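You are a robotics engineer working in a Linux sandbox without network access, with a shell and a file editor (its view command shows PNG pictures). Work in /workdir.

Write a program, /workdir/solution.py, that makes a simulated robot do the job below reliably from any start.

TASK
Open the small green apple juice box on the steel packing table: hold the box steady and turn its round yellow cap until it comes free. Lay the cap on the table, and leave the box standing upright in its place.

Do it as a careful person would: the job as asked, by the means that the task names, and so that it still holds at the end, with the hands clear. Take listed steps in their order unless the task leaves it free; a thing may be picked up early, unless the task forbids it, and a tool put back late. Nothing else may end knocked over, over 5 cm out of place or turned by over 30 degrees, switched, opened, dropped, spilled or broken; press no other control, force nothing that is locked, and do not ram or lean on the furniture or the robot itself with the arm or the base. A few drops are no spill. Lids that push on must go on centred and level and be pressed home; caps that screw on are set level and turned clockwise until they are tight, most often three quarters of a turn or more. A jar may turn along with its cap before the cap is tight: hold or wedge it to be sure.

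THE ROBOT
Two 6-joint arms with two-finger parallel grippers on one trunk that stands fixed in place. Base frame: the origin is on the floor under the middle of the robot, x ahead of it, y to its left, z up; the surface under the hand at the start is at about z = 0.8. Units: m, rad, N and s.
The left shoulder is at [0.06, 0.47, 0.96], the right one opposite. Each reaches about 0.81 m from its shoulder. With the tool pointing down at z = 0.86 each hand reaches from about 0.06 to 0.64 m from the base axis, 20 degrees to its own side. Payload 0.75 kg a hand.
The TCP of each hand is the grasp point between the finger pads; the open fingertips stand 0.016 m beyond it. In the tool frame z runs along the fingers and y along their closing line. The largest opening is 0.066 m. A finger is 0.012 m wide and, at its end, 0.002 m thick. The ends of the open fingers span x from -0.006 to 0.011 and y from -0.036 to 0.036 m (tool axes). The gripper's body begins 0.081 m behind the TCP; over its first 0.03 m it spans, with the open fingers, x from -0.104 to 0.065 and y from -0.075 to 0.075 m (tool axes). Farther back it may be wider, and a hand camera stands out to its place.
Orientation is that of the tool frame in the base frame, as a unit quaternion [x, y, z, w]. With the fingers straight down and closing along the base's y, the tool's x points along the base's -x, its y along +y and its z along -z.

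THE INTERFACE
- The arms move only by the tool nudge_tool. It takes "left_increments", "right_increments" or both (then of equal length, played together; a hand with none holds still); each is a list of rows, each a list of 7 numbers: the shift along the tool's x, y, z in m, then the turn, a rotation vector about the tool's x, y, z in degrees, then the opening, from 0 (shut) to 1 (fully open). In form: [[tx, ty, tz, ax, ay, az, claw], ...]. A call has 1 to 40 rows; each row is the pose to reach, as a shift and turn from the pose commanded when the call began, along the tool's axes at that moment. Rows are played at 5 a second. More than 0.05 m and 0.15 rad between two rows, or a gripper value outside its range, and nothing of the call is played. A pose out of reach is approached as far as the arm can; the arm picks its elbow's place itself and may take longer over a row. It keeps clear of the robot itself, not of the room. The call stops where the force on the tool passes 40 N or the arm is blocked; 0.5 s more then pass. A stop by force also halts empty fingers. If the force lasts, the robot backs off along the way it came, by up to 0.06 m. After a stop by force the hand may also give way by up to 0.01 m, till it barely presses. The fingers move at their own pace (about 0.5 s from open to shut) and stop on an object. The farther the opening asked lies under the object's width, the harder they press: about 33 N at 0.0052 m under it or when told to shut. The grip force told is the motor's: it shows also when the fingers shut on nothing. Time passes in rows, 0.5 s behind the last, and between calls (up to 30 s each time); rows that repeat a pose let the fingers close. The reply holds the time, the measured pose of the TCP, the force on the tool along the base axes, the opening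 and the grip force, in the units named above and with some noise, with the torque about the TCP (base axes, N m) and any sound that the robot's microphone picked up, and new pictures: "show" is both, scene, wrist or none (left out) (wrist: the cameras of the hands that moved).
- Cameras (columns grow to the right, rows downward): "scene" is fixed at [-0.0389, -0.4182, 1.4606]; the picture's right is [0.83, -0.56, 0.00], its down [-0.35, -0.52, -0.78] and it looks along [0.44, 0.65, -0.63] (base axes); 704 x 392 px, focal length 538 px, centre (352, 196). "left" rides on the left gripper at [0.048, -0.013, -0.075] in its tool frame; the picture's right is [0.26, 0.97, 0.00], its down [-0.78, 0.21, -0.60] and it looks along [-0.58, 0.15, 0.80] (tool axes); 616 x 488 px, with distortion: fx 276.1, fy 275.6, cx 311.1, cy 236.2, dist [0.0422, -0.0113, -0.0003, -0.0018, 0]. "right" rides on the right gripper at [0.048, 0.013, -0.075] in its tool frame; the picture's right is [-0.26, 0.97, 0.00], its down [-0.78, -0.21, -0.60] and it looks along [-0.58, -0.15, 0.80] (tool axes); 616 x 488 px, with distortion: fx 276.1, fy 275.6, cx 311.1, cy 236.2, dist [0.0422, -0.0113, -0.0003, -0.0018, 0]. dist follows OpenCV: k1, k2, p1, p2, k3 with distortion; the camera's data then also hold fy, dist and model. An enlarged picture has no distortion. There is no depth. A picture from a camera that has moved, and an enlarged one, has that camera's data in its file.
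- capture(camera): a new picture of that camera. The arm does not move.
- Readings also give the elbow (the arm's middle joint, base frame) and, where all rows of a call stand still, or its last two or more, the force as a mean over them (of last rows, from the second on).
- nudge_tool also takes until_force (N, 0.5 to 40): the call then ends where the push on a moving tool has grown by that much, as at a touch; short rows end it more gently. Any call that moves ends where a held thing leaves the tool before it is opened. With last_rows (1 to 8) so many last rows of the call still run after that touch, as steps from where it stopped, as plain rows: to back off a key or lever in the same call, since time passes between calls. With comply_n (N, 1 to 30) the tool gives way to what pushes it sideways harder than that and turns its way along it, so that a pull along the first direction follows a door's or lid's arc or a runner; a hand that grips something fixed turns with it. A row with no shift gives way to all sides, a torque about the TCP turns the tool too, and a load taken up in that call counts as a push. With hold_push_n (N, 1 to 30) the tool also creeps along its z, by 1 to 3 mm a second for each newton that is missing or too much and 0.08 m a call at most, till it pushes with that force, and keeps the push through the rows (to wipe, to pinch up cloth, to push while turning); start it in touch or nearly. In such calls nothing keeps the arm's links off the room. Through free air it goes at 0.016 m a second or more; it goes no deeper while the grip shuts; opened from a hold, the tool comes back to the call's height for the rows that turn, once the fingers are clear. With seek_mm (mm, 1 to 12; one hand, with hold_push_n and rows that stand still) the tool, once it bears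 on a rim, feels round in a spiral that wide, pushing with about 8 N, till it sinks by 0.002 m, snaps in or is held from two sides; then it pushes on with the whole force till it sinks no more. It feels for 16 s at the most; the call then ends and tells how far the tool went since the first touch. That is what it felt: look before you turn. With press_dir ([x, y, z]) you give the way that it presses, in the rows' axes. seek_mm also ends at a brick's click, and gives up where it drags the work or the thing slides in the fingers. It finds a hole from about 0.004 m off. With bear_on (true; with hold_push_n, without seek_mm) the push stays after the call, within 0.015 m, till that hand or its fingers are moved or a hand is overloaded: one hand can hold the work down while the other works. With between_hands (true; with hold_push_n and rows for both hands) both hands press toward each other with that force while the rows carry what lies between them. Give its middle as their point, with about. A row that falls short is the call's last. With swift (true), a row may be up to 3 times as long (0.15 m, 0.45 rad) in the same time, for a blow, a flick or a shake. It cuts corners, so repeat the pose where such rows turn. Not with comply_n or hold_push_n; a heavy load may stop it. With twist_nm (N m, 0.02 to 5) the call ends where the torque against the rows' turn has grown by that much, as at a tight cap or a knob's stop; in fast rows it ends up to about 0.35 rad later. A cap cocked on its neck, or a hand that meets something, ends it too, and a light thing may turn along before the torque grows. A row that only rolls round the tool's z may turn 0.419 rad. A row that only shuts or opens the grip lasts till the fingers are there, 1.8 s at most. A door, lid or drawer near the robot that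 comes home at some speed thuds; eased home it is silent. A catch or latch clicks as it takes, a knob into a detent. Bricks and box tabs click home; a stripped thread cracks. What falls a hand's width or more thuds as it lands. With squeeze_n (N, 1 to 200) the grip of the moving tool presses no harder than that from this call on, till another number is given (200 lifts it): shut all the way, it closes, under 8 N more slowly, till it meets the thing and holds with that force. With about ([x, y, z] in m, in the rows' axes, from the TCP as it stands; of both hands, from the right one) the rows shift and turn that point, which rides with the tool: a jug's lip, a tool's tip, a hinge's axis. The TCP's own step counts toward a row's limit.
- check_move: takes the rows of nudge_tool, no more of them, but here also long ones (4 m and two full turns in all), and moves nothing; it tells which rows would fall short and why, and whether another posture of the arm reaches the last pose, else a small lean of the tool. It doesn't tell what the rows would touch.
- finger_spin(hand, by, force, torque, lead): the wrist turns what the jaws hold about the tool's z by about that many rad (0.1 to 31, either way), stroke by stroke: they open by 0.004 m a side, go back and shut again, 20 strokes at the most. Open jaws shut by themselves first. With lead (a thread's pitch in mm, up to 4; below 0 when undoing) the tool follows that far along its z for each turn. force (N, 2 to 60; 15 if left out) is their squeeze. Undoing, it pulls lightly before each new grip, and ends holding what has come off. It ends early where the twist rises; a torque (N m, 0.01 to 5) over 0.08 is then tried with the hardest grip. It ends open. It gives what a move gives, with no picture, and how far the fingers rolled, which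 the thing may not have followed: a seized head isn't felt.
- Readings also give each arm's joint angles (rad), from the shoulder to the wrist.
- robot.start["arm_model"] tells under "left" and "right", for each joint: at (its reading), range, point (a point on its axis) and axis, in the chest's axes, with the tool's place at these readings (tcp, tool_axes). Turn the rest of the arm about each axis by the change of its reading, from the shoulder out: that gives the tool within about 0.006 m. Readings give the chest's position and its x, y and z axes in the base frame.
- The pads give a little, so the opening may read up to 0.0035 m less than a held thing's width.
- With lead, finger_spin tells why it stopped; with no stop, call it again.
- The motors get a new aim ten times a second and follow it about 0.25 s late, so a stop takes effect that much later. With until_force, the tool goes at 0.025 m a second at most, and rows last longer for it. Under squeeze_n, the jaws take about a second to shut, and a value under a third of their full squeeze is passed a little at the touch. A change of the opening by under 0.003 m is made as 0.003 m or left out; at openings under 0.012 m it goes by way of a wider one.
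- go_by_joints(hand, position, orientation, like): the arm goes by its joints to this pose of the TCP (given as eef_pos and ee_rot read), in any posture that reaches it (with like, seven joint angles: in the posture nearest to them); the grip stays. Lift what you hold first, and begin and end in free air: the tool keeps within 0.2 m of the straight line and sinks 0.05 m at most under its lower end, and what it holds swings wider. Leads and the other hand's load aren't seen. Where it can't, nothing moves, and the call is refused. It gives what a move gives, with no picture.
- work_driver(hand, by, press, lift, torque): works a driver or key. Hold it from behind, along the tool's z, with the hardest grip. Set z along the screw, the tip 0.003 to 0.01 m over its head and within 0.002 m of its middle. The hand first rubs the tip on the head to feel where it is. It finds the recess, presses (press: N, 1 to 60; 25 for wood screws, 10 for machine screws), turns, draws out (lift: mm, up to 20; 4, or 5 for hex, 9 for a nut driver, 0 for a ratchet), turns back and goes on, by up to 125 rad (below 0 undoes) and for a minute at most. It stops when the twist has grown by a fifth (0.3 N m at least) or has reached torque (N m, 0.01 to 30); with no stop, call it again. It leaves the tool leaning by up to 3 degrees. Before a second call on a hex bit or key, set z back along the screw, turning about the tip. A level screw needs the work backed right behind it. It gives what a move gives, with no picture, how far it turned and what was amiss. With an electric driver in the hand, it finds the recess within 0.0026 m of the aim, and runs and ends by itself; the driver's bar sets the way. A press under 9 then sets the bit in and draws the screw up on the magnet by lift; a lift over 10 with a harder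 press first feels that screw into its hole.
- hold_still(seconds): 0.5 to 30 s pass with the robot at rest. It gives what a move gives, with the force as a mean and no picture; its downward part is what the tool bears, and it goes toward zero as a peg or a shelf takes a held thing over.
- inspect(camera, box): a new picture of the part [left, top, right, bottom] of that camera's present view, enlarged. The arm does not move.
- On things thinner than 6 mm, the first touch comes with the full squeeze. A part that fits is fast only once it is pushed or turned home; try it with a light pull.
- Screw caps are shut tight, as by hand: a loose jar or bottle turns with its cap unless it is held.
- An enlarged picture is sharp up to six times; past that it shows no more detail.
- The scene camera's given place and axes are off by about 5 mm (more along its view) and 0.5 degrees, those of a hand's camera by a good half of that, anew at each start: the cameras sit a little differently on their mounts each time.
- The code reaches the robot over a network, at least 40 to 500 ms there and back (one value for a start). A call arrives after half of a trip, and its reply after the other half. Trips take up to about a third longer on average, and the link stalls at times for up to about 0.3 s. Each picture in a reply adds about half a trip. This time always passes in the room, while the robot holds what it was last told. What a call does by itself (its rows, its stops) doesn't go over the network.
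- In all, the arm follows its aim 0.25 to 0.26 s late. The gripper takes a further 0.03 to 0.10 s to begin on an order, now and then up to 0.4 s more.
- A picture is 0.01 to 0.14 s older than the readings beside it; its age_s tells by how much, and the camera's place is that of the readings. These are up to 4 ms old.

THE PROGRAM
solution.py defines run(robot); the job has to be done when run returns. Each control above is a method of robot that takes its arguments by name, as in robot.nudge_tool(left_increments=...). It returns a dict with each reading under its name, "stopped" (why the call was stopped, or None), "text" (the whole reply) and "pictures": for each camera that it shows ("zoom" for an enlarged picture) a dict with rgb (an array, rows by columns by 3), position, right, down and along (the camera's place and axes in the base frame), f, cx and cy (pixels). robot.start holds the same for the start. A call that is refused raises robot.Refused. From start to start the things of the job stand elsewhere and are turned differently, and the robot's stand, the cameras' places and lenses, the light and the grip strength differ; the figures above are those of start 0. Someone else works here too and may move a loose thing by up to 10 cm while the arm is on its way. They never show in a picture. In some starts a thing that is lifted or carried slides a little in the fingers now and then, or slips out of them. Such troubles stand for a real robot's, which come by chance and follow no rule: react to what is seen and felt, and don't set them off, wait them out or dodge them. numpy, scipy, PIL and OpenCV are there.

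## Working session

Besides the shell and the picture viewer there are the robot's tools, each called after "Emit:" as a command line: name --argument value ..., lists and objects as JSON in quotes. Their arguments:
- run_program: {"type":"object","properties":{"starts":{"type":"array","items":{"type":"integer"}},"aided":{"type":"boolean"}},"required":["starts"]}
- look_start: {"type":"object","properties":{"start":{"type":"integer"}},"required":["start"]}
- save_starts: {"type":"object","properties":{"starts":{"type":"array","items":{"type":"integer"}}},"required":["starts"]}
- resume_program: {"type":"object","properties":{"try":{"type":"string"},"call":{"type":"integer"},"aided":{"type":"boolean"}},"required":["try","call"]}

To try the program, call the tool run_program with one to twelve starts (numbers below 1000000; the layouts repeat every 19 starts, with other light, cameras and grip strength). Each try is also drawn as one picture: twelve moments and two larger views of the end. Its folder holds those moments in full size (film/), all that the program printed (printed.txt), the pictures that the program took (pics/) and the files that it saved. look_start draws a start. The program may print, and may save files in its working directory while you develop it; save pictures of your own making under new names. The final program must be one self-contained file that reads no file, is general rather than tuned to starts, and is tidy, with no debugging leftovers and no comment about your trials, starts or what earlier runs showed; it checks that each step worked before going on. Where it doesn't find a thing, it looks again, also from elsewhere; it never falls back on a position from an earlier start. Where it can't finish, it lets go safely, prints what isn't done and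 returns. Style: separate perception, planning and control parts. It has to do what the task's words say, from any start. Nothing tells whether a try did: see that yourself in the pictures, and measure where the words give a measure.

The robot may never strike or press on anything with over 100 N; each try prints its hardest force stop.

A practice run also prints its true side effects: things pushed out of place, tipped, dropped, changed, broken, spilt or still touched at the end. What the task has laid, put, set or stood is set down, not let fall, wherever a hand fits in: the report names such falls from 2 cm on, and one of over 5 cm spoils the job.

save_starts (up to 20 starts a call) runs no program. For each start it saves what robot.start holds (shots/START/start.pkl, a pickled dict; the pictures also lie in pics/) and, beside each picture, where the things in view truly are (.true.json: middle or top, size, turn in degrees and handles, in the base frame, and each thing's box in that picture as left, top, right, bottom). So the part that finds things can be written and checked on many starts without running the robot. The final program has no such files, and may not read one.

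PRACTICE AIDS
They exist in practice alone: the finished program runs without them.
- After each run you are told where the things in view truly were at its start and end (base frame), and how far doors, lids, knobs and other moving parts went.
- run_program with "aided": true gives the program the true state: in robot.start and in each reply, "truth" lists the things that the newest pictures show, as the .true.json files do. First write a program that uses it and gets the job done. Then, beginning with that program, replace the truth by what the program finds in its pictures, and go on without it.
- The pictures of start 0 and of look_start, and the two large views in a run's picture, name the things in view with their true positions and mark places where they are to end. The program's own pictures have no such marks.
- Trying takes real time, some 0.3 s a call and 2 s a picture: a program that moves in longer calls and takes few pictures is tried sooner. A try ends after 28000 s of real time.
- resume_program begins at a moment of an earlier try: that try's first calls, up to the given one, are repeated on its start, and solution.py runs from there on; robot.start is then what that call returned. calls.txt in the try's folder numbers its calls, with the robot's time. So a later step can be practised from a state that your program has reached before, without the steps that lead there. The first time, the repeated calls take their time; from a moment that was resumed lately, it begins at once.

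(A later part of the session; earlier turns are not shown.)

Emit:
run_program --starts '[840000,840001,840002,840003,840004,840005,840006,840007,840008,840009]'

```text
start 840000: the program ran to its end; ended at 143 s after 100 calls; force stops 0; side effects: none; picture: runs/063_start840000/film.png
truly, at the start (base frame, m): juice box middle [0.424, 0.099, 0.859], turned -36.0 degrees; lid middle [0.424, 0.099, 0.916], turned -36.0 degrees; void slip middle [0.56, -0.12, 0.8], its own corners [[0.518, -0.06, 0.8], [0.527, -0.185, 0.8], [0.602, -0.18, 0.8], [0.593, -0.055, 0.8]], 100% lying open; packing slip middle [0.57, 0.02, 0.8], turned -90.0 degrees; tare key middle [0.567, 0.22, 0.841], slid to -0.0 (shut 0.0, open 0.002); marker pen middle [0.522, 0.3, 0.809], turned -90.0 degrees; label roll middle [0.63, -0.1, 0.838], turned -90.0 degrees; rubber stamp middle [0.56, 0.12, 0.839], turned -90.0 degrees; print key middle [0.727, 0.005, 0.89], slid to -0.0 (shut 0.0, open 0.002); nut bag middle [0.65, -0.28, 0.815]; long parcel carton right flap middle [0.447, 0.661, 1.049], turned to 0.0 degrees (shut 90.0, open -10.0); parcel scale middle [0.688, 0.3, 0.826], turned -90.0 degrees
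truly, at the end (base frame, m): juice box middle [0.426, 0.1, 0.859], turned -37.0 degrees; lid middle [0.35, 0.239, 0.805], turned 9.0 degrees; void slip middle [0.56, -0.12, 0.8], its own corners [[0.518, -0.06, 0.8], [0.527, -0.185, 0.8], [0.602, -0.18, 0.8], [0.593, -0.055, 0.8]], 100% lying open; packing slip middle [0.57, 0.02, 0.8], turned -90.0 degrees; tare key middle [0.567, 0.22, 0.841], slid to -0.0 (shut 0.0, open 0.002); marker pen middle [0.522, 0.3, 0.809], turned -90.0 degrees; rubber stamp middle [0.56, 0.12, 0.839], turned -90.0 degrees; label roll middle [0.63, -0.1, 0.838], turned -90.0 degrees; print key middle [0.727, 0.005, 0.89], slid to -0.0 (shut 0.0, open 0.002); nut bag middle [0.65, -0.28, 0.815]; long parcel carton right flap middle [0.447, 0.661, 1.049], turned to 0.0 degrees (shut 90.0, open -10.0); parcel scale middle [0.688, 0.3, 0.826], turned -90.0 degrees
truly, parts that move: tare key slides from 0 (shut) to 2 (open) mm: -0 at the start, -0 to -0 on the way, -0 at the end; print key slides from 0 (shut) to 2 (open) mm: -0 at the start, -0 to -0 on the way, -0 at the end; long parcel carton right flap turns from 90 (shut) to -10 (open) degrees: 0 at the start, 0 to 0 on the way, 0 at the end; long parcel carton front flap turns from 90 (shut) to -10 (open) degrees: -10 at the start, -10 to -10 on the way, -10 at the end; printer lid turns from 0 (shut) to 100 (open) degrees: -0 at the start, -0 to -0 on the way, -0 at the end
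Done: the box stands open in its place and its cap lies on the table.

start 840001: the program ran to its end; ended at 125 s after 88 calls; force stops 0; side effects: none; picture: runs/063_start840001/film.png
truly, at the start (base frame, m): juice box middle [0.429, -0.131, 0.859], turned -53.0 degrees; lid middle [0.429, -0.131, 0.916], turned -53.0 degrees; rubber stamp middle [0.51, 0.07, 0.839], turned -90.0 degrees; packing slip middle [0.52, -0.03, 0.8], turned -90.0 degrees; tare key middle [0.517, 0.17, 0.841], slid to -0.0 (shut 0.0, open 0.002); void slip middle [0.51, -0.17, 0.8], its own corners [[0.468, -0.11, 0.8], [0.477, -0.235, 0.8], [0.552, -0.23, 0.8], [0.543, -0.105, 0.8]], 100% lying open; marker pen middle [0.472, 0.25, 0.809], turned -90.0 degrees; label roll middle [0.58, -0.15, 0.838], turned -90.0 degrees; print key middle [0.677, -0.045, 0.89], slid to -0.0 (shut 0.0, open 0.002); label printer middle [0.727, -0.01, 0.844], turned -90.0 degrees; parcel scale middle [0.638, 0.25, 0.826], turned -90.0 degrees; printer lid middle [0.763, -0.01, 0.903], turned to -0.0 degrees (shut 0.0, open 100.0); nut bag middle [0.6, -0.33, 0.815]; label roll middle [0.762, -0.01, 0.847], turned -90.0 degrees
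truly, at the end (base frame, m): juice box middle [0.433, -0.134, 0.859], turned -52.0 degrees; rubber stamp middle [0.51, 0.07, 0.839], turned -90.0 degrees; packing slip middle [0.52, -0.03, 0.8], turned -90.0 degrees; tare key middle [0.517, 0.17, 0.841], slid to -0.0 (shut 0.0, open 0.002); void slip middle [0.51, -0.17, 0.8], its own corners [[0.468, -0.11, 0.8], [0.477, -0.235, 0.8], [0.552, -0.23, 0.8], [0.543, -0.105, 0.8]], 100% lying open; marker pen middle [0.472, 0.25, 0.809], turned -90.0 degrees; label roll middle [0.58, -0.15, 0.838], turned -90.0 degrees; lid middle [0.35, -0.271, 0.805], turned 161.0 degrees; print key middle [0.677, -0.045, 0.89], slid to -0.0 (shut 0.0, open 0.002); label printer middle [0.727, -0.01, 0.844], turned -90.0 degrees; parcel scale middle [0.638, 0.25, 0.826], turned -90.0 degrees; printer lid middle [0.763, -0.01, 0.903], turned to -0.0 degrees (shut 0.0, open 100.0); label roll middle [0.762, -0.01, 0.847], turned -90.0 degrees; nut bag middle [0.6, -0.33, 0.815]
truly, parts that move: tare key slides from 0 (shut) to 2 (open) mm: -0 at the start, -0 to -0 on the way, -0 at the end; print key slides from 0 (shut) to 2 (open) mm: -0 at the start, -0 to -0 on the way, -0 at the end; printer lid turns from 0 (shut) to 100 (open) degrees: -0 at the start, -0 to -0 on the way, -0 at the end; sealer arm turns from -22 (shut) to 1 (open) degrees: -22 at the start, -22 to -22 on the way, -22 at the end; tape gun roller turns from 0 (shut) to 360 (open) degrees: 0 at the start, 0 to 0 on the way, 0 at the end; tape gun roll turns from 0 (shut) to 360 (open) degrees: -0 at the start, -0 to -0 on the way, -0 at the end
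Done: the box stands open in its place and its cap lies on the table.

start 840002: the program ran to its end; ended at 103 s after 88 calls; force stops 0; side effects: none; picture: runs/063_start840002/film.png
truly, at the start (base frame, m): juice box middle [0.391, 0.129, 0.859], turned 70.0 degrees; lid middle [0.391, 0.129, 0.916], turned 70.0 degrees; void slip middle [0.51, -0.07, 0.8], its own corners [[0.468, -0.01, 0.8], [0.477, -0.135, 0.8], [0.552, -0.13, 0.8], [0.543, -0.005, 0.8]], 100% lying open; packing slip middle [0.52, 0.07, 0.8], turned -90.0 degrees; label roll middle [0.58, -0.05, 0.838], turned -90.0 degrees; rubber stamp middle [0.51, 0.17, 0.839], turned -90.0 degrees; tare key middle [0.517, 0.27, 0.841], slid to -0.0 (shut 0.0, open 0.002); marker pen middle [0.472, 0.35, 0.809], turned -90.0 degrees; print key middle [0.677, 0.055, 0.89], slid to -0.0 (shut 0.0, open 0.002); nut bag middle [0.6, -0.23, 0.815]; parcel scale middle [0.638, 0.35, 0.826], turned -90.0 degrees; ink pad middle [0.715, -0.085, 0.808], turned -90.0 degrees; label printer middle [0.727, 0.09, 0.844], turned -90.0 degrees; printer lid middle [0.763, 0.09, 0.903], turned to -0.0 degrees (shut 0.0, open 100.0)
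truly, at the end (base frame, m): juice box middle [0.393, 0.131, 0.859], turned 75.0 degrees; void slip middle [0.51, -0.07, 0.8], its own corners [[0.468, -0.01, 0.8], [0.477, -0.135, 0.8], [0.552, -0.13, 0.8], [0.543, -0.005, 0.8]], 100% lying open; packing slip middle [0.52, 0.07, 0.8], turned -90.0 degrees; label roll middle [0.58, -0.05, 0.838], turned -90.0 degrees; rubber stamp middle [0.51, 0.17, 0.839], turned -90.0 degrees; lid middle [0.352, 0.267, 0.805], turned 87.0 degrees; tare key middle [0.517, 0.27, 0.841], slid to -0.0 (shut 0.0, open 0.002); marker pen middle [0.472, 0.35, 0.809], turned -90.0 degrees; print key middle [0.677, 0.055, 0.89], slid to -0.0 (shut 0.0, open 0.002); nut bag middle [0.6, -0.23, 0.815]; parcel scale middle [0.638, 0.35, 0.826], turned -90.0 degrees; ink pad middle [0.715, -0.085, 0.808], turned -90.0 degrees; label printer middle [0.727, 0.09, 0.844], turned -90.0 degrees; printer lid middle [0.763, 0.09, 0.903], turned to -0.0 degrees (shut 0.0, open 100.0)
truly, parts that move: tare key slides from 0 (shut) to 2 (open) mm: -0 at the start, -0 to -0 on the way, -0 at the end; print key slides from 0 (shut) to 2 (open) mm: -0 at the start, -0 to -0 on the way, -0 at the end; printer lid turns from 0 (shut) to 100 (open) degrees: -0 at the start, -0 to -0 on the way, -0 at the end; long parcel carton right flap turns from 90 (shut) to -10 (open) degrees: 0 at the start, 0 to 0 on the way, 0 at the end
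Done: the box stands open in its place and its cap lies on the table.

start 840003: the program ran to its end; ended at 102 s after 90 calls; force stops 0; side effects: none; picture: runs/063_start840003/film.png
truly, at the start (base frame, m): juice box middle [0.338, -0.115, 0.859], turned -137.0 degrees; lid middle [0.338, -0.115, 0.916], turned -137.0 degrees; rubber stamp middle [0.51, 0.07, 0.839], turned -90.0 degrees; packing slip middle [0.52, -0.03, 0.8], turned -90.0 degrees; tare key middle [0.517, 0.17, 0.841], slid to -0.0 (shut 0.0, open 0.002); void slip middle [0.51, -0.17, 0.8], its own corners [[0.468, -0.11, 0.8], [0.477, -0.235, 0.8], [0.552, -0.23, 0.8], [0.543, -0.105, 0.8]], 100% lying open; marker pen middle [0.472, 0.25, 0.809], turned -90.0 degrees; label roll middle [0.58, -0.15, 0.838], turned -90.0 degrees; nut bag middle [0.6, -0.33, 0.815]; print key middle [0.677, -0.045, 0.89], slid to -0.0 (shut 0.0, open 0.002)
truly, at the end (base frame, m): juice box middle [0.338, -0.118, 0.859], turned -139.0 degrees; rubber stamp middle [0.51, 0.07, 0.839], turned -90.0 degrees; lid middle [0.351, -0.252, 0.805], turned 56.0 degrees; packing slip middle [0.52, -0.03, 0.8], turned -90.0 degrees; void slip middle [0.51, -0.17, 0.8], its own corners [[0.468, -0.11, 0.8], [0.477, -0.235, 0.8], [0.552, -0.23, 0.8], [0.543, -0.105, 0.8]], 100% lying open; label roll middle [0.58, -0.15, 0.838], turned -90.0 degrees; print key middle [0.677, -0.045, 0.89], slid to -0.0 (shut 0.0, open 0.002); nut bag middle [0.6, -0.33, 0.815]
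truly, parts that move: tare key slides from 0 (shut) to 2 (open) mm: -0 at the start, -0 to -0 on the way, -0 at the end; print key slides from 0 (shut) to 2 (open) mm: -0 at the start, -0 to -0 on the way, -0 at the end; printer lid turns from 0 (shut) to 100 (open) degrees: -0 at the start, -0 to -0 on the way, -0 at the end; tape gun roller turns from 0 (shut) to 360 (open) degrees: 0 at the start, 0 to 0 on the way, 0 at the end; tape gun roll turns from 0 (shut) to 360 (open) degrees: -0 at the start, -0 to -0 on the way, -0 at the end
Done: the box stands open in its place and its cap lies on the table.

start 840004: the program ran to its end; ended at 109 s after 92 calls; force stops 0; side effects: none; picture: runs/063_start840004/film.png
truly, at the start (base frame, m): juice box middle [0.37, -0.074, 0.859], turned -5.0 degrees; lid middle [0.37, -0.074, 0.916], turned -5.0 degrees; rubber stamp middle [0.51, 0.07, 0.839], turned -90.0 degrees; void slip middle [0.51, -0.17, 0.8], its own corners [[0.468, -0.11, 0.8], [0.477, -0.235, 0.8], [0.552, -0.23, 0.8], [0.543, -0.105, 0.8]], 100% lying open; tare key middle [0.517, 0.17, 0.841], slid to -0.0 (shut 0.0, open 0.002); label roll middle [0.58, -0.15, 0.838], turned -90.0 degrees; packing slip middle [0.52, -0.03, 0.8], turned -90.0 degrees; marker pen middle [0.472, 0.25, 0.809], turned -90.0 degrees; nut bag middle [0.6, -0.33, 0.815]; print key middle [0.677, -0.045, 0.89], slid to -0.0 (shut 0.0, open 0.002)
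truly, at the end (base frame, m): juice box middle [0.374, -0.077, 0.859], turned -6.0 degrees; lid middle [0.352, -0.21, 0.805], turned -115.0 degrees; rubber stamp middle [0.51, 0.07, 0.839], turned -90.0 degrees; void slip middle [0.51, -0.17, 0.8], its own corners [[0.468, -0.11, 0.8], [0.477, -0.235, 0.8], [0.552, -0.23, 0.8], [0.543, -0.105, 0.8]], 100% lying open; label roll middle [0.58, -0.15, 0.838], turned -90.0 degrees; packing slip middle [0.52, -0.03, 0.8], turned -90.0 degrees; nut bag middle [0.6, -0.33, 0.815]; print key middle [0.677, -0.045, 0.89], slid to -0.0 (shut 0.0, open 0.002)
truly, parts that move: tare key slides from 0 (shut) to 2 (open) mm: -0 at the start, -0 to -0 on the way, -0 at the end; print key slides from 0 (shut) to 2 (open) mm: -0 at the start, -0 to -0 on the way, -0 at the end; printer lid turns from 0 (shut) to 100 (open) degrees: -0 at the start, -0 to -0 on the way, -0 at the end
Done: the box stands open in its place and its cap lies on the table.

start 840005: the program ran to its end; ended at 114 s after 98 calls; force stops 0; side effects: none; picture: runs/063_start840005/film.png
truly, at the start (base frame, m): juice box middle [0.445, -0.107, 0.859], turned 45.0 degrees; lid middle [0.445, -0.107, 0.916], turned 45.0 degrees; rubber stamp middle [0.56, 0.12, 0.839], turned -90.0 degrees; void slip middle [0.56, -0.12, 0.8], its own corners [[0.518, -0.06, 0.8], [0.527, -0.185, 0.8], [0.602, -0.18, 0.8], [0.593, -0.055, 0.8]], 100% lying open; packing slip middle [0.57, 0.02, 0.8], turned -90.0 degrees; tare key middle [0.567, 0.22, 0.841], slid to -0.0 (shut 0.0, open 0.002); nut bag middle [0.65, -0.28, 0.815]; label roll middle [0.63, -0.1, 0.838], turned -90.0 degrees; marker pen middle [0.522, 0.3, 0.809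], turned -90.0 degrees
truly, at the end (base frame, m): juice box middle [0.446, -0.106, 0.859], turned 45.0 degrees; lid middle [0.351, -0.244, 0.805], turned -134.0 degrees; rubber stamp middle [0.56, 0.12, 0.839], turned -90.0 degrees; void slip middle [0.56, -0.12, 0.8], its own corners [[0.518, -0.06, 0.8], [0.527, -0.185, 0.8], [0.602, -0.18, 0.8], [0.593, -0.055, 0.8]], 100% lying open; packing slip middle [0.57, 0.02, 0.8], turned -90.0 degrees; tare key middle [0.567, 0.22, 0.841], slid to -0.0 (shut 0.0, open 0.002); nut bag middle [0.65, -0.28, 0.815]; label roll middle [0.63, -0.1, 0.838], turned -90.0 degrees; marker pen middle [0.522, 0.3, 0.809], turned -90.0 degrees
truly, parts that move: tare key slides from 0 (shut) to 2 (open) mm: -0 at the start, -0 to -0 on the way, -0 at the end; print key slides from 0 (shut) to 2 (open) mm: -0 at the start, -0 to -0 on the way, -0 at the end; printer lid turns from 0 (shut) to 100 (open) degrees: -0 at the start, -0 to -0 on the way, -0 at the end; tape gun roller turns from 0 (shut) to 360 (open) degrees: 0 at the start, 0 to 0 on the way, 0 at the end; tape gun roll turns from 0 (shut) to 360 (open) degrees: -0 at the start, -0 to -0 on the way, -0 at the end
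Done: the box stands open in its place and its cap lies on the table.

start 840006: the program ran to its end; ended at 122 s after 87 calls; force stops 0; side effects: none; picture: runs/063_start840006/film.png
truly, at the start (base frame, m): juice box middle [0.333, -0.132, 0.859], turned 176.0 degrees; lid middle [0.333, -0.132, 0.916], turned 176.0 degrees; rubber stamp middle [0.51, 0.07, 0.839], turned -90.0 degrees; packing slip middle [0.52, -0.03, 0.8], turned -90.0 degrees; tare key middle [0.517, 0.17, 0.841], slid to -0.0 (shut 0.0, open 0.002); void slip middle [0.51, -0.17, 0.8], its own corners [[0.468, -0.11, 0.8], [0.477, -0.235, 0.8], [0.552, -0.23, 0.8], [0.543, -0.105, 0.8]], 100% lying open; nut bag middle [0.6, -0.33, 0.815]; label roll middle [0.58, -0.15, 0.838], turned -90.0 degrees; marker pen middle [0.472, 0.25, 0.809], turned -90.0 degrees; print key middle [0.677, -0.045, 0.89], slid to -0.0 (shut 0.0, open 0.002); tape gun roll middle [0.575, -0.64, 0.888], turned to -0.0 degrees (shut 0.0, open 360.0); ink pad middle [0.715, -0.185, 0.808], turned -90.0 degrees
truly, at the end (base frame, m): juice box middle [0.339, -0.137, 0.859], turned 175.0 degrees; rubber stamp middle [0.51, 0.07, 0.839], turned -90.0 degrees; lid middle [0.346, -0.276, 0.805], turned 59.0 degrees; packing slip middle [0.52, -0.03, 0.8], turned -90.0 degrees; void slip middle [0.51, -0.17, 0.8], its own corners [[0.468, -0.11, 0.8], [0.477, -0.235, 0.8], [0.552, -0.23, 0.8], [0.543, -0.105, 0.8]], 100% lying open; nut bag middle [0.6, -0.33, 0.815]; label roll middle [0.58, -0.15, 0.838], turned -90.0 degrees; tape gun roll middle [0.575, -0.64, 0.888], turned to -0.0 degrees (shut 0.0, open 360.0); label printer middle [0.727, -0.01, 0.844], turned -90.0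 degrees
truly, parts that move: tare key slides from 0 (shut) to 2 (open) mm: -0 at the start, -0 to -0 on the way, -0 at the end; print key slides from 0 (shut) to 2 (open) mm: -0 at the start, -0 to -0 on the way, -0 at the end; tape gun roll turns from 0 (shut) to 360 (open) degrees: -0 at the start, -0 to -0 on the way, -0 at the end; printer lid turns from 0 (shut) to 100 (open) degrees: -0 at the start, -0 to -0 on the way, -0 at the end; tape gun roller turns from 0 (shut) to 360 (open) degrees: 0 at the start, 0 to 0 on the way, 0 at the end
Done: the box stands open in its place and its cap lies on the table.

start 840007: the program ran to its end; ended at 108 s after 93 calls; force stops 0; side effects: none; picture: runs/063_start840007/film.png
truly, at the start (base frame, m): juice box middle [0.432, 0.06, 0.859], turned -106.0 degrees; lid middle [0.432, 0.06, 0.916], turned -106.0 degrees; tare key middle [0.517, 0.22, 0.841], slid to -0.0 (shut 0.0, open 0.002); void slip middle [0.51, -0.12, 0.8], its own corners [[0.468, -0.06, 0.8], [0.477, -0.185, 0.8], [0.552, -0.18, 0.8], [0.543, -0.055, 0.8]], 100% lying open; rubber stamp middle [0.51, 0.12, 0.839], turned -90.0 degrees; marker pen middle [0.472, 0.3, 0.809], turned -90.0 degrees; packing slip middle [0.52, 0.02, 0.8], turned -90.0 degrees; label roll middle [0.58, -0.1, 0.838], turned -90.0 degrees; print key middle [0.677, 0.005, 0.89], slid to -0.0 (shut 0.0, open 0.002); nut bag middle [0.6, -0.28, 0.815]
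truly, at the end (base frame, m): juice box middle [0.435, 0.058, 0.859], turned -99.0 degrees; lid middle [0.353, 0.212, 0.805], turned -100.0 degrees; void slip middle [0.51, -0.12, 0.8], its own corners [[0.468, -0.06, 0.8], [0.477, -0.185, 0.8], [0.552, -0.18, 0.8], [0.543, -0.055, 0.8]], 100% lying open; tare key middle [0.517, 0.22, 0.841], slid to -0.0 (shut 0.0, open 0.002); packing slip middle [0.52, 0.02, 0.8], turned -90.0 degrees; rubber stamp middle [0.51, 0.12, 0.839], turned -90.0 degrees; label roll middle [0.58, -0.1, 0.838], turned -90.0 degrees; marker pen middle [0.472, 0.3, 0.809], turned -90.0 degrees; print key middle [0.677, 0.005, 0.89], slid to -0.0 (shut 0.0, open 0.002); nut bag middle [0.6, -0.28, 0.815]
truly, parts that move: tare key slides from 0 (shut) to 2 (open) mm: -0 at the start, -0 to -0 on the way, -0 at the end; print key slides from 0 (shut) to 2 (open) mm: -0 at the start, -0 to -0 on the way, -0 at the end; printer lid turns from 0 (shut) to 100 (open) degrees: -0 at the start, -0 to -0 on the way, -0 at the end
Done: the box stands open in its place and its cap lies on the table.

start 840008: the program ran to its end; ended at 136 s after 95 calls; force stops 0; side effects: none; picture: runs/063_start840008/film.png
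truly, at the start (base frame, m): juice box middle [0.39, -0.03, 0.859], turned -54.0 degrees; lid middle [0.39, -0.03, 0.916], turned -54.0 degrees; rubber stamp middle [0.51, 0.17, 0.839], turned -90.0 degrees; tare key middle [0.517, 0.27, 0.841], slid to -0.0 (shut 0.0, open 0.002); packing slip middle [0.52, 0.07, 0.8], turned -90.0 degrees; marker pen middle [0.472, 0.35, 0.809], turned -90.0 degrees; void slip middle [0.51, -0.07, 0.8], its own corners [[0.468, -0.01, 0.8], [0.477, -0.135, 0.8], [0.552, -0.13, 0.8], [0.543, -0.005, 0.8]], 100% lying open; label roll middle [0.58, -0.05, 0.838], turned -90.0 degrees; print key middle [0.677, 0.055, 0.89], slid to -0.0 (shut 0.0, open 0.002); parcel scale middle [0.638, 0.35, 0.826], turned -90.0 degrees; label printer middle [0.727, 0.09, 0.844], turned -90.0 degrees; nut bag middle [0.6, -0.23, 0.815]
truly, at the end (base frame, m): juice box middle [0.39, -0.028, 0.859], turned -56.0 degrees; rubber stamp middle [0.51, 0.17, 0.839], turned -90.0 degrees; tare key middle [0.517, 0.27, 0.841], slid to -0.0 (shut 0.0, open 0.002); lid middle [0.349, -0.182, 0.805], turned 164.0 degrees; packing slip middle [0.52, 0.07, 0.8], turned -90.0 degrees; marker pen middle [0.472, 0.35, 0.809], turned -90.0 degrees; void slip middle [0.51, -0.07, 0.8], its own corners [[0.468, -0.01, 0.8], [0.477, -0.135, 0.8], [0.552, -0.13, 0.8], [0.543, -0.005, 0.8]], 100% lying open; label roll middle [0.58, -0.05, 0.838], turned -90.0 degrees; print key middle [0.677, 0.055, 0.89], slid to -0.0 (shut 0.0, open 0.002); parcel scale middle [0.638, 0.35, 0.826], turned -90.0 degrees; label printer middle [0.727, 0.09, 0.844], turned -90.0 degrees; nut bag middle [0.6, -0.23, 0.815]
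truly, parts that move: tare key slides from 0 (shut) to 2 (open) mm: -0 at the start, -0 to -0 on the way, -0 at the end; print key slides from 0 (shut) to 2 (open) mm: -0 at the start, -0 to -0 on the way, -0 at the end; printer lid turns from 0 (shut) to 100 (open) degrees: -0 at the start, -0 to -0 on the way, -0 at the end; tape gun roller turns from 0 (shut) to 360 (open) degrees: 0 at the start, 0 to 0 on the way, 0 at the end; tape gun roll turns from 0 (shut) to 360 (open) degrees: -0 at the start, -0 to -0 on the way, -0 at the end
Done: the box stands open in its place and its cap lies on the table.

start 840009: the program ran to its end; ended at 108 s after 89 calls; force stops 0; side effects: none; picture: runs/063_start840009/film.png
truly, at the start (base frame, m): juice box middle [0.319, -0.011, 0.859], turned -63.0 degrees; lid middle [0.319, -0.011, 0.916], turned -63.0 degrees; tare key middle [0.517, 0.17, 0.841], slid to -0.0 (shut 0.0, open 0.002); void slip middle [0.51, -0.17, 0.8], its own corners [[0.468, -0.11, 0.8], [0.477, -0.235, 0.8], [0.552, -0.23, 0.8], [0.543, -0.105, 0.8]], 100% lying open; marker pen middle [0.472, 0.25, 0.809], turned -90.0 degrees; rubber stamp middle [0.51, 0.07, 0.839], turned -90.0 degrees; label roll middle [0.58, -0.15, 0.838], turned -90.0 degrees; packing slip middle [0.52, -0.03, 0.8], turned -90.0 degrees; print key middle [0.677, -0.045, 0.89], slid to -0.0 (shut 0.0, open 0.002); nut bag middle [0.6, -0.33, 0.815]; parcel scale middle [0.638, 0.25, 0.826], turned -90.0 degrees
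truly, at the end (base frame, m): juice box middle [0.322, -0.014, 0.859], turned -64.0 degrees; lid middle [0.349, -0.151, 0.805], turned 165.0 degrees; tare key middle [0.517, 0.17, 0.841], slid to -0.0 (shut 0.0, open 0.002); marker pen middle [0.472, 0.25, 0.809], turned -90.0 degrees; void slip middle [0.51, -0.17, 0.8], its own corners [[0.468, -0.11, 0.8], [0.477, -0.235, 0.8], [0.552, -0.23, 0.8], [0.543, -0.105, 0.8]], 100% lying open; rubber stamp middle [0.51, 0.07, 0.839], turned -90.0 degrees; label roll middle [0.58, -0.15, 0.838], turned -90.0 degrees; packing slip middle [0.52, -0.03, 0.8], turned -90.0 degrees; print key middle [0.677, -0.045, 0.89], slid to -0.0 (shut 0.0, open 0.002); nut bag middle [0.6, -0.33, 0.815]; parcel scale middle [0.638, 0.25, 0.826], turned -90.0 degrees
truly, parts that move: tare key slides from 0 (shut) to 2 (open) mm: -0 at the start, -0 to -0 on the way, -0 at the end; print key slides from 0 (shut) to 2 (open) mm: -0 at the start, -0 to -0 on the way, -0 at the end; printer lid turns from 0 (shut) to 100 (open) degrees: -0 at the start, -0 to -0 on the way, -0 at the end
Done: the box stands open in its place and its cap lies on the table.
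```

Emit:
run_program --starts '[840010,840011,840012,840013,840014,840015,840016,840017,840018,840031]'

```text
start 840010: the program ran to its end; ended at 121 s after 92 calls; force stops 0; side effects: none; picture: runs/064_start840010/film.png
truly, at the start (base frame, m): juice box middle [0.339, -0.035, 0.859], turned -161.0 degrees; lid middle [0.339, -0.035, 0.916], turned -161.0 degrees; tare key middle [0.567, 0.17, 0.841], slid to -0.0 (shut 0.0, open 0.002); rubber stamp middle [0.56, 0.07, 0.839], turned -90.0 degrees; marker pen middle [0.522, 0.25, 0.809], turned -90.0 degrees; void slip middle [0.56, -0.17, 0.8], its own corners [[0.518, -0.11, 0.8], [0.527, -0.235, 0.8], [0.602, -0.23, 0.8], [0.593, -0.105, 0.8]], 100% lying open; packing slip middle [0.57, -0.03, 0.8], turned -90.0 degrees; label roll middle [0.63, -0.15, 0.838], turned -90.0 degrees; nut bag middle [0.65, -0.33, 0.815]; parcel scale middle [0.688, 0.25, 0.826], turned -90.0 degrees
truly, at the end (base frame, m): juice box middle [0.339, -0.04, 0.859], turned -162.0 degrees; lid middle [0.353, -0.185, 0.805], turned 70.0 degrees; rubber stamp middle [0.56, 0.07, 0.839], turned -90.0 degrees; void slip middle [0.56, -0.17, 0.8], its own corners [[0.518, -0.11, 0.8], [0.527, -0.235, 0.8], [0.602, -0.23, 0.8], [0.593, -0.105, 0.8]], 100% lying open; packing slip middle [0.57, -0.03, 0.8], turned -90.0 degrees; label roll middle [0.63, -0.15, 0.838], turned -90.0 degrees; nut bag middle [0.65, -0.33, 0.815]; parcel scale middle [0.688, 0.25, 0.826], turned -90.0 degrees; print key middle [0.727, -0.045, 0.89], slid to -0.0 (shut 0.0, open 0.002)
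truly, parts that move: tare key slides from 0 (shut) to 2 (open) mm: -0 at the start, -0 to -0 on the way, -0 at the end; print key slides from 0 (shut) to 2 (open) mm: -0 at the start, -0 to -0 on the way, -0 at the end
Done: the box stands open in its place and its cap lies on the table.

start 840011: the program ran to its end; ended at 139 s after 97 calls; force stops 0; side effects: none; picture: runs/064_start840011/film.png
truly, at the start (base frame, m): juice box middle [0.453, 0.08, 0.859], turned -12.0 degrees; lid middle [0.453, 0.08, 0.916], turned -12.0 degrees; tare key middle [0.517, 0.22, 0.841], slid to -0.0 (shut 0.0, open 0.002); marker pen middle [0.472, 0.3, 0.809], turned -90.0 degrees; rubber stamp middle [0.51, 0.12, 0.839], turned -90.0 degrees; void slip middle [0.51, -0.12, 0.8], its own corners [[0.468, -0.06, 0.8], [0.477, -0.185, 0.8], [0.552, -0.18, 0.8], [0.543, -0.055, 0.8]], 100% lying open; packing slip middle [0.52, 0.02, 0.8], turned -90.0 degrees; label roll middle [0.58, -0.1, 0.838], turned -90.0 degrees; parcel scale middle [0.638, 0.3, 0.826], turned -90.0 degrees; long parcel carton right flap middle [0.397, 0.661, 1.049], turned to 0.0 degrees (shut 90.0, open -10.0); print key middle [0.677, 0.005, 0.89], slid to -0.0 (shut 0.0, open 0.002)
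truly, at the end (base frame, m): juice box middle [0.456, 0.077, 0.859], turned -14.0 degrees; lid middle [0.349, 0.263, 0.805], turned 5.0 degrees; tare key middle [0.517, 0.22, 0.841], slid to -0.0 (shut 0.0, open 0.002); marker pen middle [0.472, 0.3, 0.809], turned -90.0 degrees; rubber stamp middle [0.51, 0.12, 0.839], turned -90.0 degrees; void slip middle [0.51, -0.12, 0.8], its own corners [[0.468, -0.06, 0.8], [0.477, -0.185, 0.8], [0.552, -0.18, 0.8], [0.543, -0.055, 0.8]], 100% lying open; packing slip middle [0.52, 0.02, 0.8], turned -90.0 degrees; label roll middle [0.58, -0.1, 0.838], turned -90.0 degrees; parcel scale middle [0.638, 0.3, 0.826], turned -90.0 degrees; long parcel carton right flap middle [0.397, 0.661, 1.049], turned to 0.0 degrees (shut 90.0, open -10.0); print key middle [0.677, 0.005, 0.89], slid to -0.0 (shut 0.0, open 0.002)
truly, parts that move: tare key slides from 0 (shut) to 2 (open) mm: -0 at the start, -0 to -0 on the way, -0 at the end; long parcel carton right flap turns from 90 (shut) to -10 (open) degrees: 0 at the start, 0 to 0 on the way, 0 at the end; print key slides from 0 (shut) to 2 (open) mm: -0 at the start, -0 to -0 on the way, -0 at the end; printer lid turns from 0 (shut) to 100 (open) degrees: -0 at the start, -0 to -0 on the way, -0 at the end
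Done: the box stands open in its place and its cap lies on the table.

start 840012: the program ran to its end; ended at 125 s after 99 calls; force stops 0; side effects: none; picture: runs/064_start840012/film.png
truly, at the start (base frame, m): juice box middle [0.424, 0.078, 0.859], turned -153.0 degrees; lid middle [0.424, 0.078, 0.916], turned -153.0 degrees; void slip middle [0.51, -0.07, 0.8], its own corners [[0.468, -0.01, 0.8], [0.477, -0.135, 0.8], [0.552, -0.13, 0.8], [0.543, -0.005, 0.8]], 100% lying open; tare key middle [0.517, 0.27, 0.841], slid to -0.0 (shut 0.0, open 0.002); marker pen middle [0.472, 0.35, 0.809], turned -90.0 degrees; rubber stamp middle [0.51, 0.17, 0.839], turned -90.0 degrees; packing slip middle [0.52, 0.07, 0.8], turned -90.0 degrees; label roll middle [0.58, -0.05, 0.838], turned -90.0 degrees; nut bag middle [0.6, -0.23, 0.815]; print key middle [0.677, 0.055, 0.89], slid to -0.0 (shut 0.0, open 0.002)
truly, at the end (base frame, m): juice box middle [0.425, 0.077, 0.859], turned -151.0 degrees; lid middle [0.349, 0.226, 0.805], turned -4.0 degrees; void slip middle [0.51, -0.07, 0.8], its own corners [[0.468, -0.01, 0.8], [0.477, -0.135, 0.8], [0.552, -0.13, 0.8], [0.543, -0.005, 0.8]], 100% lying open; tare key middle [0.517, 0.27, 0.841], slid to -0.0 (shut 0.0, open 0.002); packing slip middle [0.52, 0.07, 0.8], turned -90.0 degrees; label roll middle [0.58, -0.05, 0.838], turned -90.0 degrees; marker pen middle [0.472, 0.35, 0.809], turned -90.0 degrees; rubber stamp middle [0.51, 0.17, 0.839], turned -90.0 degrees; nut bag middle [0.6, -0.23, 0.815]; print key middle [0.677, 0.055, 0.89], slid to -0.0 (shut 0.0, open 0.002)
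truly, parts that move: tare key slides from 0 (shut) to 2 (open) mm: -0 at the start, -0 to -0 on the way, -0 at the end; print key slides from 0 (shut) to 2 (open) mm: -0 at the start, -0 to -0 on the way, -0 at the end; printer lid turns from 0 (shut) to 100 (open) degrees: -0 at the start, -0 to -0 on the way, -0 at the end
Done: the box stands open in its place and its cap lies on the table.

start 840013: the program ran to its end; ended at 127 s after 87 calls; force stops 0; side effects: none; picture: runs/064_start840013/film.png
truly, at the start (base frame, m): juice box middle [0.35, 0.116, 0.859], turned -170.0 degrees; lid middle [0.35, 0.116, 0.916], turned -170.0 degrees; long parcel carton right flap middle [0.397, 0.661, 1.049], turned to 0.0 degrees (shut 90.0, open -10.0); marker pen middle [0.472, 0.3, 0.809], turned -90.0 degrees; tare key middle [0.517, 0.22, 0.841], slid to -0.0 (shut 0.0, open 0.002); packing slip middle [0.52, 0.02, 0.8], turned -90.0 degrees; rubber stamp middle [0.51, 0.12, 0.839], turned -90.0 degrees; void slip middle [0.51, -0.12, 0.8], its own corners [[0.468, -0.06, 0.8], [0.477, -0.185, 0.8], [0.552, -0.18, 0.8], [0.543, -0.055, 0.8]], 100% lying open; label roll middle [0.58, -0.1, 0.838], turned -90.0 degrees; parcel scale middle [0.638, 0.3, 0.826], turned -90.0 degrees; print key middle [0.677, 0.005, 0.89], slid to -0.0 (shut 0.0, open 0.002); long parcel carton middle [0.39, 0.749, 0.901], turned -85.0 degrees
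truly, at the end (base frame, m): juice box middle [0.351, 0.117, 0.859], turned -170.0 degrees; marker pen middle [0.472, 0.3, 0.809], turned -90.0 degrees; lid middle [0.393, 0.24, 0.805], turned -126.0 degrees; tare key middle [0.517, 0.22, 0.841], slid to -0.0 (shut 0.0, open 0.002); packing slip middle [0.52, 0.02, 0.8], turned -90.0 degrees; rubber stamp middle [0.51, 0.12, 0.839], turned -90.0 degrees; void slip middle [0.51, -0.12, 0.8], its own corners [[0.468, -0.06, 0.8], [0.477, -0.185, 0.8], [0.552, -0.18, 0.8], [0.543, -0.055, 0.8]], 100% lying open; label roll middle [0.58, -0.1, 0.838], turned -90.0 degrees; parcel scale middle [0.638, 0.3, 0.826], turned -90.0 degrees; print key middle [0.677, 0.005, 0.89], slid to -0.0 (shut 0.0, open 0.002)
truly, parts that move: long parcel carton right flap turns from 90 (shut) to -10 (open) degrees: 0 at the start, 0 to 0 on the way, 0 at the end; tare key slides from 0 (shut) to 2 (open) mm: -0 at the start, -0 to -0 on the way, -0 at the end; print key slides from 0 (shut) to 2 (open) mm: -0 at the start, -0 to -0 on the way, -0 at the end; printer lid turns from 0 (shut) to 100 (open) degrees: -0 at the start, -0 to -0 on the way, -0 at the end
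Done: the box stands open in its place and its cap lies on the table.

start 840014: the program ran to its end; ended at 104 s after 90 calls; force stops 0; side effects: none; picture: runs/064_start840014/film.png
truly, at the start (base frame, m): juice box middle [0.398, 0.092, 0.859], turned -99.0 degrees; lid middle [0.398, 0.092, 0.916], turned -99.0 degrees; void slip middle [0.51, -0.12, 0.8], its own corners [[0.468, -0.06, 0.8], [0.477, -0.185, 0.8], [0.552, -0.18, 0.8], [0.543, -0.055, 0.8]], 100% lying open; tare key middle [0.517, 0.22, 0.841], slid to -0.0 (shut 0.0, open 0.002); marker pen middle [0.472, 0.3, 0.809], turned -90.0 degrees; label roll middle [0.58, -0.1, 0.838], turned -90.0 degrees; packing slip middle [0.52, 0.02, 0.8], turned -90.0 degrees; rubber stamp middle [0.51, 0.12, 0.839], turned -90.0 degrees; print key middle [0.677, 0.005, 0.89], slid to -0.0 (shut 0.0, open 0.002); nut bag middle [0.6, -0.28, 0.815]; parcel scale middle [0.638, 0.3, 0.826], turned -90.0 degrees; ink pad middle [0.715, -0.135, 0.808], turned -90.0 degrees; label printer middle [0.727, 0.04, 0.844], turned -90.0 degrees
truly, at the end (base frame, m): juice box middle [0.4, 0.095, 0.859], turned -96.0 degrees; lid middle [0.35, 0.238, 0.805], turned -99.0 degrees; void slip middle [0.51, -0.12, 0.8], its own corners [[0.468, -0.06, 0.8], [0.477, -0.185, 0.8], [0.552, -0.18, 0.8], [0.543, -0.055, 0.8]], 100% lying open; tare key middle [0.517, 0.22, 0.841], slid to -0.0 (shut 0.0, open 0.002); label roll middle [0.58, -0.1, 0.838], turned -90.0 degrees; packing slip middle [0.52, 0.02, 0.8], turned -90.0 degrees; marker pen middle [0.472, 0.3, 0.809], turned -90.0 degrees; rubber stamp middle [0.51, 0.12, 0.839], turned -90.0 degrees; print key middle [0.677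, 0.005, 0.89], slid to -0.0 (shut 0.0, open 0.002); nut bag middle [0.6, -0.28, 0.815]; parcel scale middle [0.638, 0.3, 0.826], turned -90.0 degrees; ink pad middle [0.715, -0.135, 0.808], turned -90.0 degrees; label printer middle [0.727, 0.04, 0.844], turned -90.0 degrees
truly, parts that move: tare key slides from 0 (shut) to 2 (open) mm: -0 at the start, -0 to -0 on the way, -0 at the end; print key slides from 0 (shut) to 2 (open) mm: -0 at the start, -0 to -0 on the way, -0 at the end; printer lid turns from 0 (shut) to 100 (open) degrees: -0 at the start, -0 to -0 on the way, -0 at the end; long parcel carton right flap turns from 90 (shut) to -10 (open) degrees: 0 at the start, 0 to 0 on the way, 0 at the end
Done: the box stands open in its place and its cap lies on the table.

start 840015: the program ran to its end; ended at 112 s after 93 calls; force stops 0; side effects: none; picture: runs/064_start840015/film.png
truly, at the start (base frame, m): juice box middle [0.24, 0.132, 0.859], turned 85.0 degrees; tape gun roll middle [0.575, -0.54, 0.888], turned to -0.0 degrees (shut 0.0, open 360.0); tape gun roller middle [0.518, -0.54, 0.812], turned to 0.0 degrees (shut 0.0, open 360.0); tape gun middle [0.616, -0.54, 0.85], turned 0.0 degrees; long parcel carton right flap middle [0.397, 0.711, 1.049], turned to 0.0 degrees (shut 90.0, open -10.0); lid middle [0.24, 0.132, 0.916], turned 85.0 degrees; marker pen middle [0.472, 0.35, 0.809], turned -90.0 degrees; nut bag middle [0.6, -0.23, 0.815]; long parcel carton front flap middle [0.279, 0.79, 1.047], turned to -10.0 degrees (shut 90.0, open -10.0); tare key middle [0.517, 0.27, 0.841], slid to -0.0 (shut 0.0, open 0.002); sealer timer dial middle [0.731, -0.435, 0.813], turned to 30.0 degrees (shut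 -90.0, open 90.0); sealer arm middle [0.78, -0.328, 0.917], turned to -22.0 degrees (shut -22.0, open 1.0); bag sealer middle [0.782, -0.37, 0.841], turned -90.0 degrees
truly, at the end (base frame, m): juice box middle [0.24, 0.134, 0.859], turned 90.0 degrees; tape gun roll middle [0.575, -0.54, 0.888], turned to -0.0 degrees (shut 0.0, open 360.0); tape gun roller middle [0.518, -0.54, 0.812], turned to 0.0 degrees (shut 0.0, open 360.0); tape gun middle [0.616, -0.54, 0.85], turned 0.0 degrees; long parcel carton right flap middle [0.397, 0.711, 1.049], turned to 0.0 degrees (shut 90.0, open -10.0); lid middle [0.352, 0.26, 0.805], turned 86.0 degrees; nut bag middle [0.6, -0.23, 0.815]; marker pen middle [0.472, 0.35, 0.809], turned -90.0 degrees; long parcel carton front flap middle [0.279, 0.79, 1.047], turned to -10.0 degrees (shut 90.0, open -10.0); sealer timer dial middle [0.731, -0.435, 0.813], turned to 30.0 degrees (shut -90.0, open 90.0); tare key middle [0.517, 0.27, 0.841], slid to -0.0 (shut 0.0, open 0.002); sealer arm middle [0.78, -0.328, 0.917], turned to -22.0 degrees (shut -22.0, open 1.0); bag sealer middle [0.782, -0.37, 0.841], turned -90.0 degrees
truly, parts that move: tape gun roll turns from 0 (shut) to 360 (open) degrees: -0 at the start, -0 to -0 on the way, -0 at the end; tape gun roller turns from 0 (shut) to 360 (open) degrees: 0 at the start, 0 to 0 on the way, 0 at the end; long parcel carton right flap turns from 90 (shut) to -10 (open) degrees: 0 at the start, 0 to 0 on the way, 0 at the end; long parcel carton front flap turns from 90 (shut) to -10 (open) degrees: -10 at the start, -10 to -10 on the way, -10 at the end; tare key slides from 0 (shut) to 2 (open) mm: -0 at the start, -0 to -0 on the way, -0 at the end; sealer timer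 dial turns from -90 (shut) to 90 (open) degrees: 30 at the start, 30 to 30 on the way, 30 at the end; sealer arm turns from -22 (shut) to 1 (open) degrees: -22 at the start, -22 to -22 on the way, -22 at the end; print key slides from 0 (shut) to 2 (open) mm: -0 at the start, -0 to -0 on the way, -0 at the end
Done: the box stands open in its place and its cap lies on the table.

start 840016: the program ran to its end; ended at 116 s after 87 calls; force stops 0; side effects: none; picture: runs/064_start840016/film.png
truly, at the start (base frame, m): juice box middle [0.382, -0.19, 0.859], turned -42.0 degrees; lid middle [0.382, -0.19, 0.916], turned -42.0 degrees; rubber stamp middle [0.51, 0.07, 0.839], turned -90.0 degrees; packing slip middle [0.52, -0.03, 0.8], turned -90.0 degrees; tare key middle [0.517, 0.17, 0.841], slid to -0.0 (shut 0.0, open 0.002); void slip middle [0.51, -0.17, 0.8], its own corners [[0.468, -0.11, 0.8], [0.477, -0.235, 0.8], [0.552, -0.23, 0.8], [0.543, -0.105, 0.8]], 100% lying open; marker pen middle [0.472, 0.25, 0.809], turned -90.0 degrees; label roll middle [0.58, -0.15, 0.838], turned -90.0 degrees; nut bag middle [0.6, -0.33, 0.815]; tape gun roll middle [0.575, -0.64, 0.888], turned to -0.0 degrees (shut 0.0, open 360.0); print key middle [0.677, -0.045, 0.89], slid to -0.0 (shut 0.0, open 0.002)
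truly, at the end (base frame, m): juice box middle [0.384, -0.194, 0.859], turned -41.0 degrees; lid middle [0.357, -0.311, 0.805], turned 144.0 degrees; rubber stamp middle [0.51, 0.07, 0.839], turned -90.0 degrees; packing slip middle [0.52, -0.03, 0.8], turned -90.0 degrees; void slip middle [0.51, -0.17, 0.8], its own corners [[0.468, -0.11, 0.8], [0.477, -0.235, 0.8], [0.552, -0.23, 0.8], [0.543, -0.105, 0.8]], 100% lying open; marker pen middle [0.472, 0.25, 0.809], turned -90.0 degrees; label roll middle [0.58, -0.15, 0.838], turned -90.0 degrees; nut bag middle [0.6, -0.33, 0.815]; tape gun roll middle [0.575, -0.64, 0.888], turned to -0.0 degrees (shut 0.0, open 360.0); print key middle [0.677, -0.045, 0.89], slid to -0.0 (shut 0.0, open 0.002); tape gun roller middle [0.518, -0.64, 0.812], turned to 0.0 degrees (shut 0.0, open 360.0)
truly, parts that move: tare key slides from 0 (shut) to 2 (open) mm: -0 at the start, -0 to -0 on the way, -0 at the end; tape gun roll turns from 0 (shut) to 360 (open) degrees: -0 at the start, -0 to -0 on the way, -0 at the end; print key slides from 0 (shut) to 2 (open) mm: -0 at the start, -0 to -0 on the way, -0 at the end; tape gun roller turns from 0 (shut) to 360 (open) degrees: 0 at the start, 0 to 0 on the way, 0 at the end; printer lid turns from 0 (shut) to 100 (open) degrees: -0 at the start, -0 to -0 on the way, -0 at the end; sealer arm turns from -22 (shut) to 1 (open) degrees: -22 at the start, -22 to -22 on the way, -22 at the end
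Done: the box stands open in its place and its cap lies on the table.

start 840017: the program ran to its end; ended at 155 s after 91 calls; force stops 0; side effects: none; picture: runs/064_start840017/film.png
truly, at the start (base frame, m): juice box middle [0.241, 0.058, 0.859], turned 73.0 degrees; lid middle [0.241, 0.058, 0.916], turned 73.0 degrees; void slip middle [0.51, -0.07, 0.8], its own corners [[0.468, -0.01, 0.8], [0.477, -0.135, 0.8], [0.552, -0.13, 0.8], [0.543, -0.005, 0.8]], 100% lying open; label roll middle [0.58, -0.05, 0.838], turned -90.0 degrees; packing slip middle [0.52, 0.07, 0.8], turned -90.0 degrees; rubber stamp middle [0.51, 0.17, 0.839], turned -90.0 degrees; print key middle [0.677, 0.055, 0.89], slid to -0.0 (shut 0.0, open 0.002); nut bag middle [0.6, -0.23, 0.815]; tare key middle [0.517, 0.27, 0.841], slid to -0.0 (shut 0.0, open 0.002); marker pen middle [0.472, 0.35, 0.809], turned -90.0 degrees; ink pad middle [0.715, -0.085, 0.808], turned -90.0 degrees; label printer middle [0.727, 0.09, 0.844], turned -90.0 degrees; printer lid middle [0.763, 0.09, 0.903], turned to -0.0 degrees (shut 0.0, open 100.0)
truly, at the end (base frame, m): juice box middle [0.242, 0.063, 0.859], turned 77.0 degrees; void slip middle [0.51, -0.07, 0.8], its own corners [[0.468, -0.01, 0.8], [0.477, -0.135, 0.8], [0.552, -0.13, 0.8], [0.543, -0.005, 0.8]], 100% lying open; label roll middle [0.58, -0.05, 0.838], turned -90.0 degrees; packing slip middle [0.52, 0.07, 0.8], turned -90.0 degrees; lid middle [0.352, 0.186, 0.805], turned 77.0 degrees; rubber stamp middle [0.51, 0.17, 0.839], turned -90.0 degrees; print key middle [0.677, 0.055, 0.89], slid to -0.0 (shut 0.0, open 0.002); nut bag middle [0.6, -0.23, 0.815]; tare key middle [0.517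, 0.27, 0.841], slid to -0.0 (shut 0.0, open 0.002); marker pen middle [0.472, 0.35, 0.809], turned -90.0 degrees; ink pad middle [0.715, -0.085, 0.808], turned -90.0 degrees; label printer middle [0.727, 0.09, 0.844], turned -90.0 degrees; printer lid middle [0.763, 0.09, 0.903], turned to -0.0 degrees (shut 0.0, open 100.0)
truly, parts that move: print key slides from 0 (shut) to 2 (open) mm: -0 at the start, -0 to -0 on the way, -0 at the end; tare key slides from 0 (shut) to 2 (open) mm: -0 at the start, -0 to -0 on the way, -0 at the end; printer lid turns from 0 (shut) to 100 (open) degrees: -0 at the start, -0 to -0 on the way, -0 at the end
Done: the box stands open in its place and its cap lies on the table.

start 840018: the program ran to its end; ended at 102 s after 90 calls; force stops 0; side effects: none; picture: runs/064_start840018/film.png
truly, at the start (base frame, m): juice box middle [0.371, -0.053, 0.859], turned 110.0 degrees; lid middle [0.371, -0.053, 0.916], turned 110.0 degrees; rubber stamp middle [0.51, 0.17, 0.839], turned -90.0 degrees; packing slip middle [0.52, 0.07, 0.8], turned -90.0 degrees; tare key middle [0.517, 0.27, 0.841], slid to -0.0 (shut 0.0, open 0.002); void slip middle [0.51, -0.07, 0.8], its own corners [[0.468, -0.01, 0.8], [0.477, -0.135, 0.8], [0.552, -0.13, 0.8], [0.543, -0.005, 0.8]], 100% lying open; label roll middle [0.58, -0.05, 0.838], turned -90.0 degrees; marker pen middle [0.472, 0.35, 0.809], turned -90.0 degrees; print key middle [0.677, 0.055, 0.89], slid to -0.0 (shut 0.0, open 0.002); label printer middle [0.727, 0.09, 0.844], turned -90.0 degrees; nut bag middle [0.6, -0.23, 0.815]; parcel scale middle [0.638, 0.35, 0.826], turned -90.0 degrees; printer lid middle [0.763, 0.09, 0.903], turned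 to -0.0 degrees (shut 0.0, open 100.0)
truly, at the end (base frame, m): juice box middle [0.376, -0.056, 0.859], turned 110.0 degrees; rubber stamp middle [0.51, 0.17, 0.839], turned -90.0 degrees; packing slip middle [0.52, 0.07, 0.8], turned -90.0 degrees; tare key middle [0.517, 0.27, 0.841], slid to -0.0 (shut 0.0, open 0.002); void slip middle [0.51, -0.07, 0.8], its own corners [[0.468, -0.01, 0.8], [0.477, -0.135, 0.8], [0.552, -0.13, 0.8], [0.543, -0.005, 0.8]], 100% lying open; lid middle [0.352, -0.196, 0.805], turned -17.0 degrees; label roll middle [0.58, -0.05, 0.838], turned -90.0 degrees; marker pen middle [0.472, 0.35, 0.809], turned -90.0 degrees; label printer middle [0.727, 0.09, 0.844], turned -90.0 degrees; parcel scale middle [0.638, 0.35, 0.826], turned -90.0 degrees; printer lid middle [0.763, 0.09, 0.903], turned to -0.0 degrees (shut 0.0, open 100.0); nut bag middle [0.6, -0.23, 0.815]
truly, parts that move: tare key slides from 0 (shut) to 2 (open) mm: -0 at the start, -0 to -0 on the way, -0 at the end; print key slides from 0 (shut) to 2 (open) mm: -0 at the start, -0 to -0 on the way, -0 at the end; printer lid turns from 0 (shut) to 100 (open) degrees: -0 at the start, -0 to -0 on the way, -0 at the end; tape gun roller turns from 0 (shut) to 360 (open) degrees: 0 at the start, 0 to 0 on the way, 0 at the end; tape gun roll turns from 0 (shut) to 360 (open) degrees: -0 at the start, -0 to -0 on the way, -0 at the end; sealer timer dial turns from -90 (shut) to 90 (open) degrees: 30 at the start, 30 to 30 on the way, 30 at the end
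Done: the box stands open in its place and its cap lies on the table.

start 840031: the program ran to its end; ended at 106 s after 90 calls; force stops 0; side effects: none; picture: runs/064_start840031/film.png
truly, at the start (base frame, m): juice box middle [0.424, 0.078, 0.859], turned -153.0 degrees; lid middle [0.424, 0.078, 0.916], turned -153.0 degrees; rubber stamp middle [0.51, 0.17, 0.839], turned -90.0 degrees; tare key middle [0.517, 0.27, 0.841], slid to -0.0 (shut 0.0, open 0.002); marker pen middle [0.472, 0.35, 0.809], turned -90.0 degrees; packing slip middle [0.52, 0.07, 0.8], turned -90.0 degrees; void slip middle [0.51, -0.07, 0.8], its own corners [[0.468, -0.01, 0.8], [0.477, -0.135, 0.8], [0.552, -0.13, 0.8], [0.543, -0.005, 0.8]], 100% lying open; print key middle [0.677, 0.055, 0.89], slid to -0.0 (shut 0.0, open 0.002); label roll middle [0.58, -0.05, 0.838], turned -90.0 degrees; parcel scale middle [0.638, 0.35, 0.826], turned -90.0 degrees; label printer middle [0.727, 0.09, 0.844], turned -90.0 degrees; printer lid middle [0.763, 0.09, 0.903], turned to -0.0 degrees (shut 0.0, open 100.0); nut bag middle [0.6, -0.23, 0.815]; label roll middle [0.762, 0.09, 0.847], turned -90.0 degrees
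truly, at the end (base frame, m): juice box middle [0.418, 0.081, 0.859], turned -149.0 degrees; lid middle [0.349, 0.224, 0.805], turned -89.0 degrees; rubber stamp middle [0.51, 0.17, 0.839], turned -90.0 degrees; tare key middle [0.517, 0.27, 0.841], slid to -0.0 (shut 0.0, open 0.002); marker pen middle [0.472, 0.35, 0.809], turned -90.0 degrees; packing slip middle [0.52, 0.07, 0.8], turned -90.0 degrees; void slip middle [0.51, -0.07, 0.8], its own corners [[0.468, -0.01, 0.8], [0.477, -0.135, 0.8], [0.552, -0.13, 0.8], [0.543, -0.005, 0.8]], 100% lying open; print key middle [0.677, 0.055, 0.89], slid to -0.0 (shut 0.0, open 0.002); label roll middle [0.58, -0.05, 0.838], turned -90.0 degrees; parcel scale middle [0.638, 0.35, 0.826], turned -90.0 degrees; label printer middle [0.727, 0.09, 0.844], turned -90.0 degrees; printer lid middle [0.763, 0.09, 0.903], turned to -0.0 degrees (shut 0.0, open 100.0); nut bag middle [0.6, -0.23, 0.815]
truly, parts that move: tare key slides from 0 (shut) to 2 (open) mm: -0 at the start, -0 to -0 on the way, -0 at the end; print key slides from 0 (shut) to 2 (open) mm: -0 at the start, -0 to -0 on the way, -0 at the end; printer lid turns from 0 (shut) to 100 (open) degrees: -0 at the start, -0 to -0 on the way, -0 at the end
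Done: the box stands open in its place and its cap lies on the table.
```

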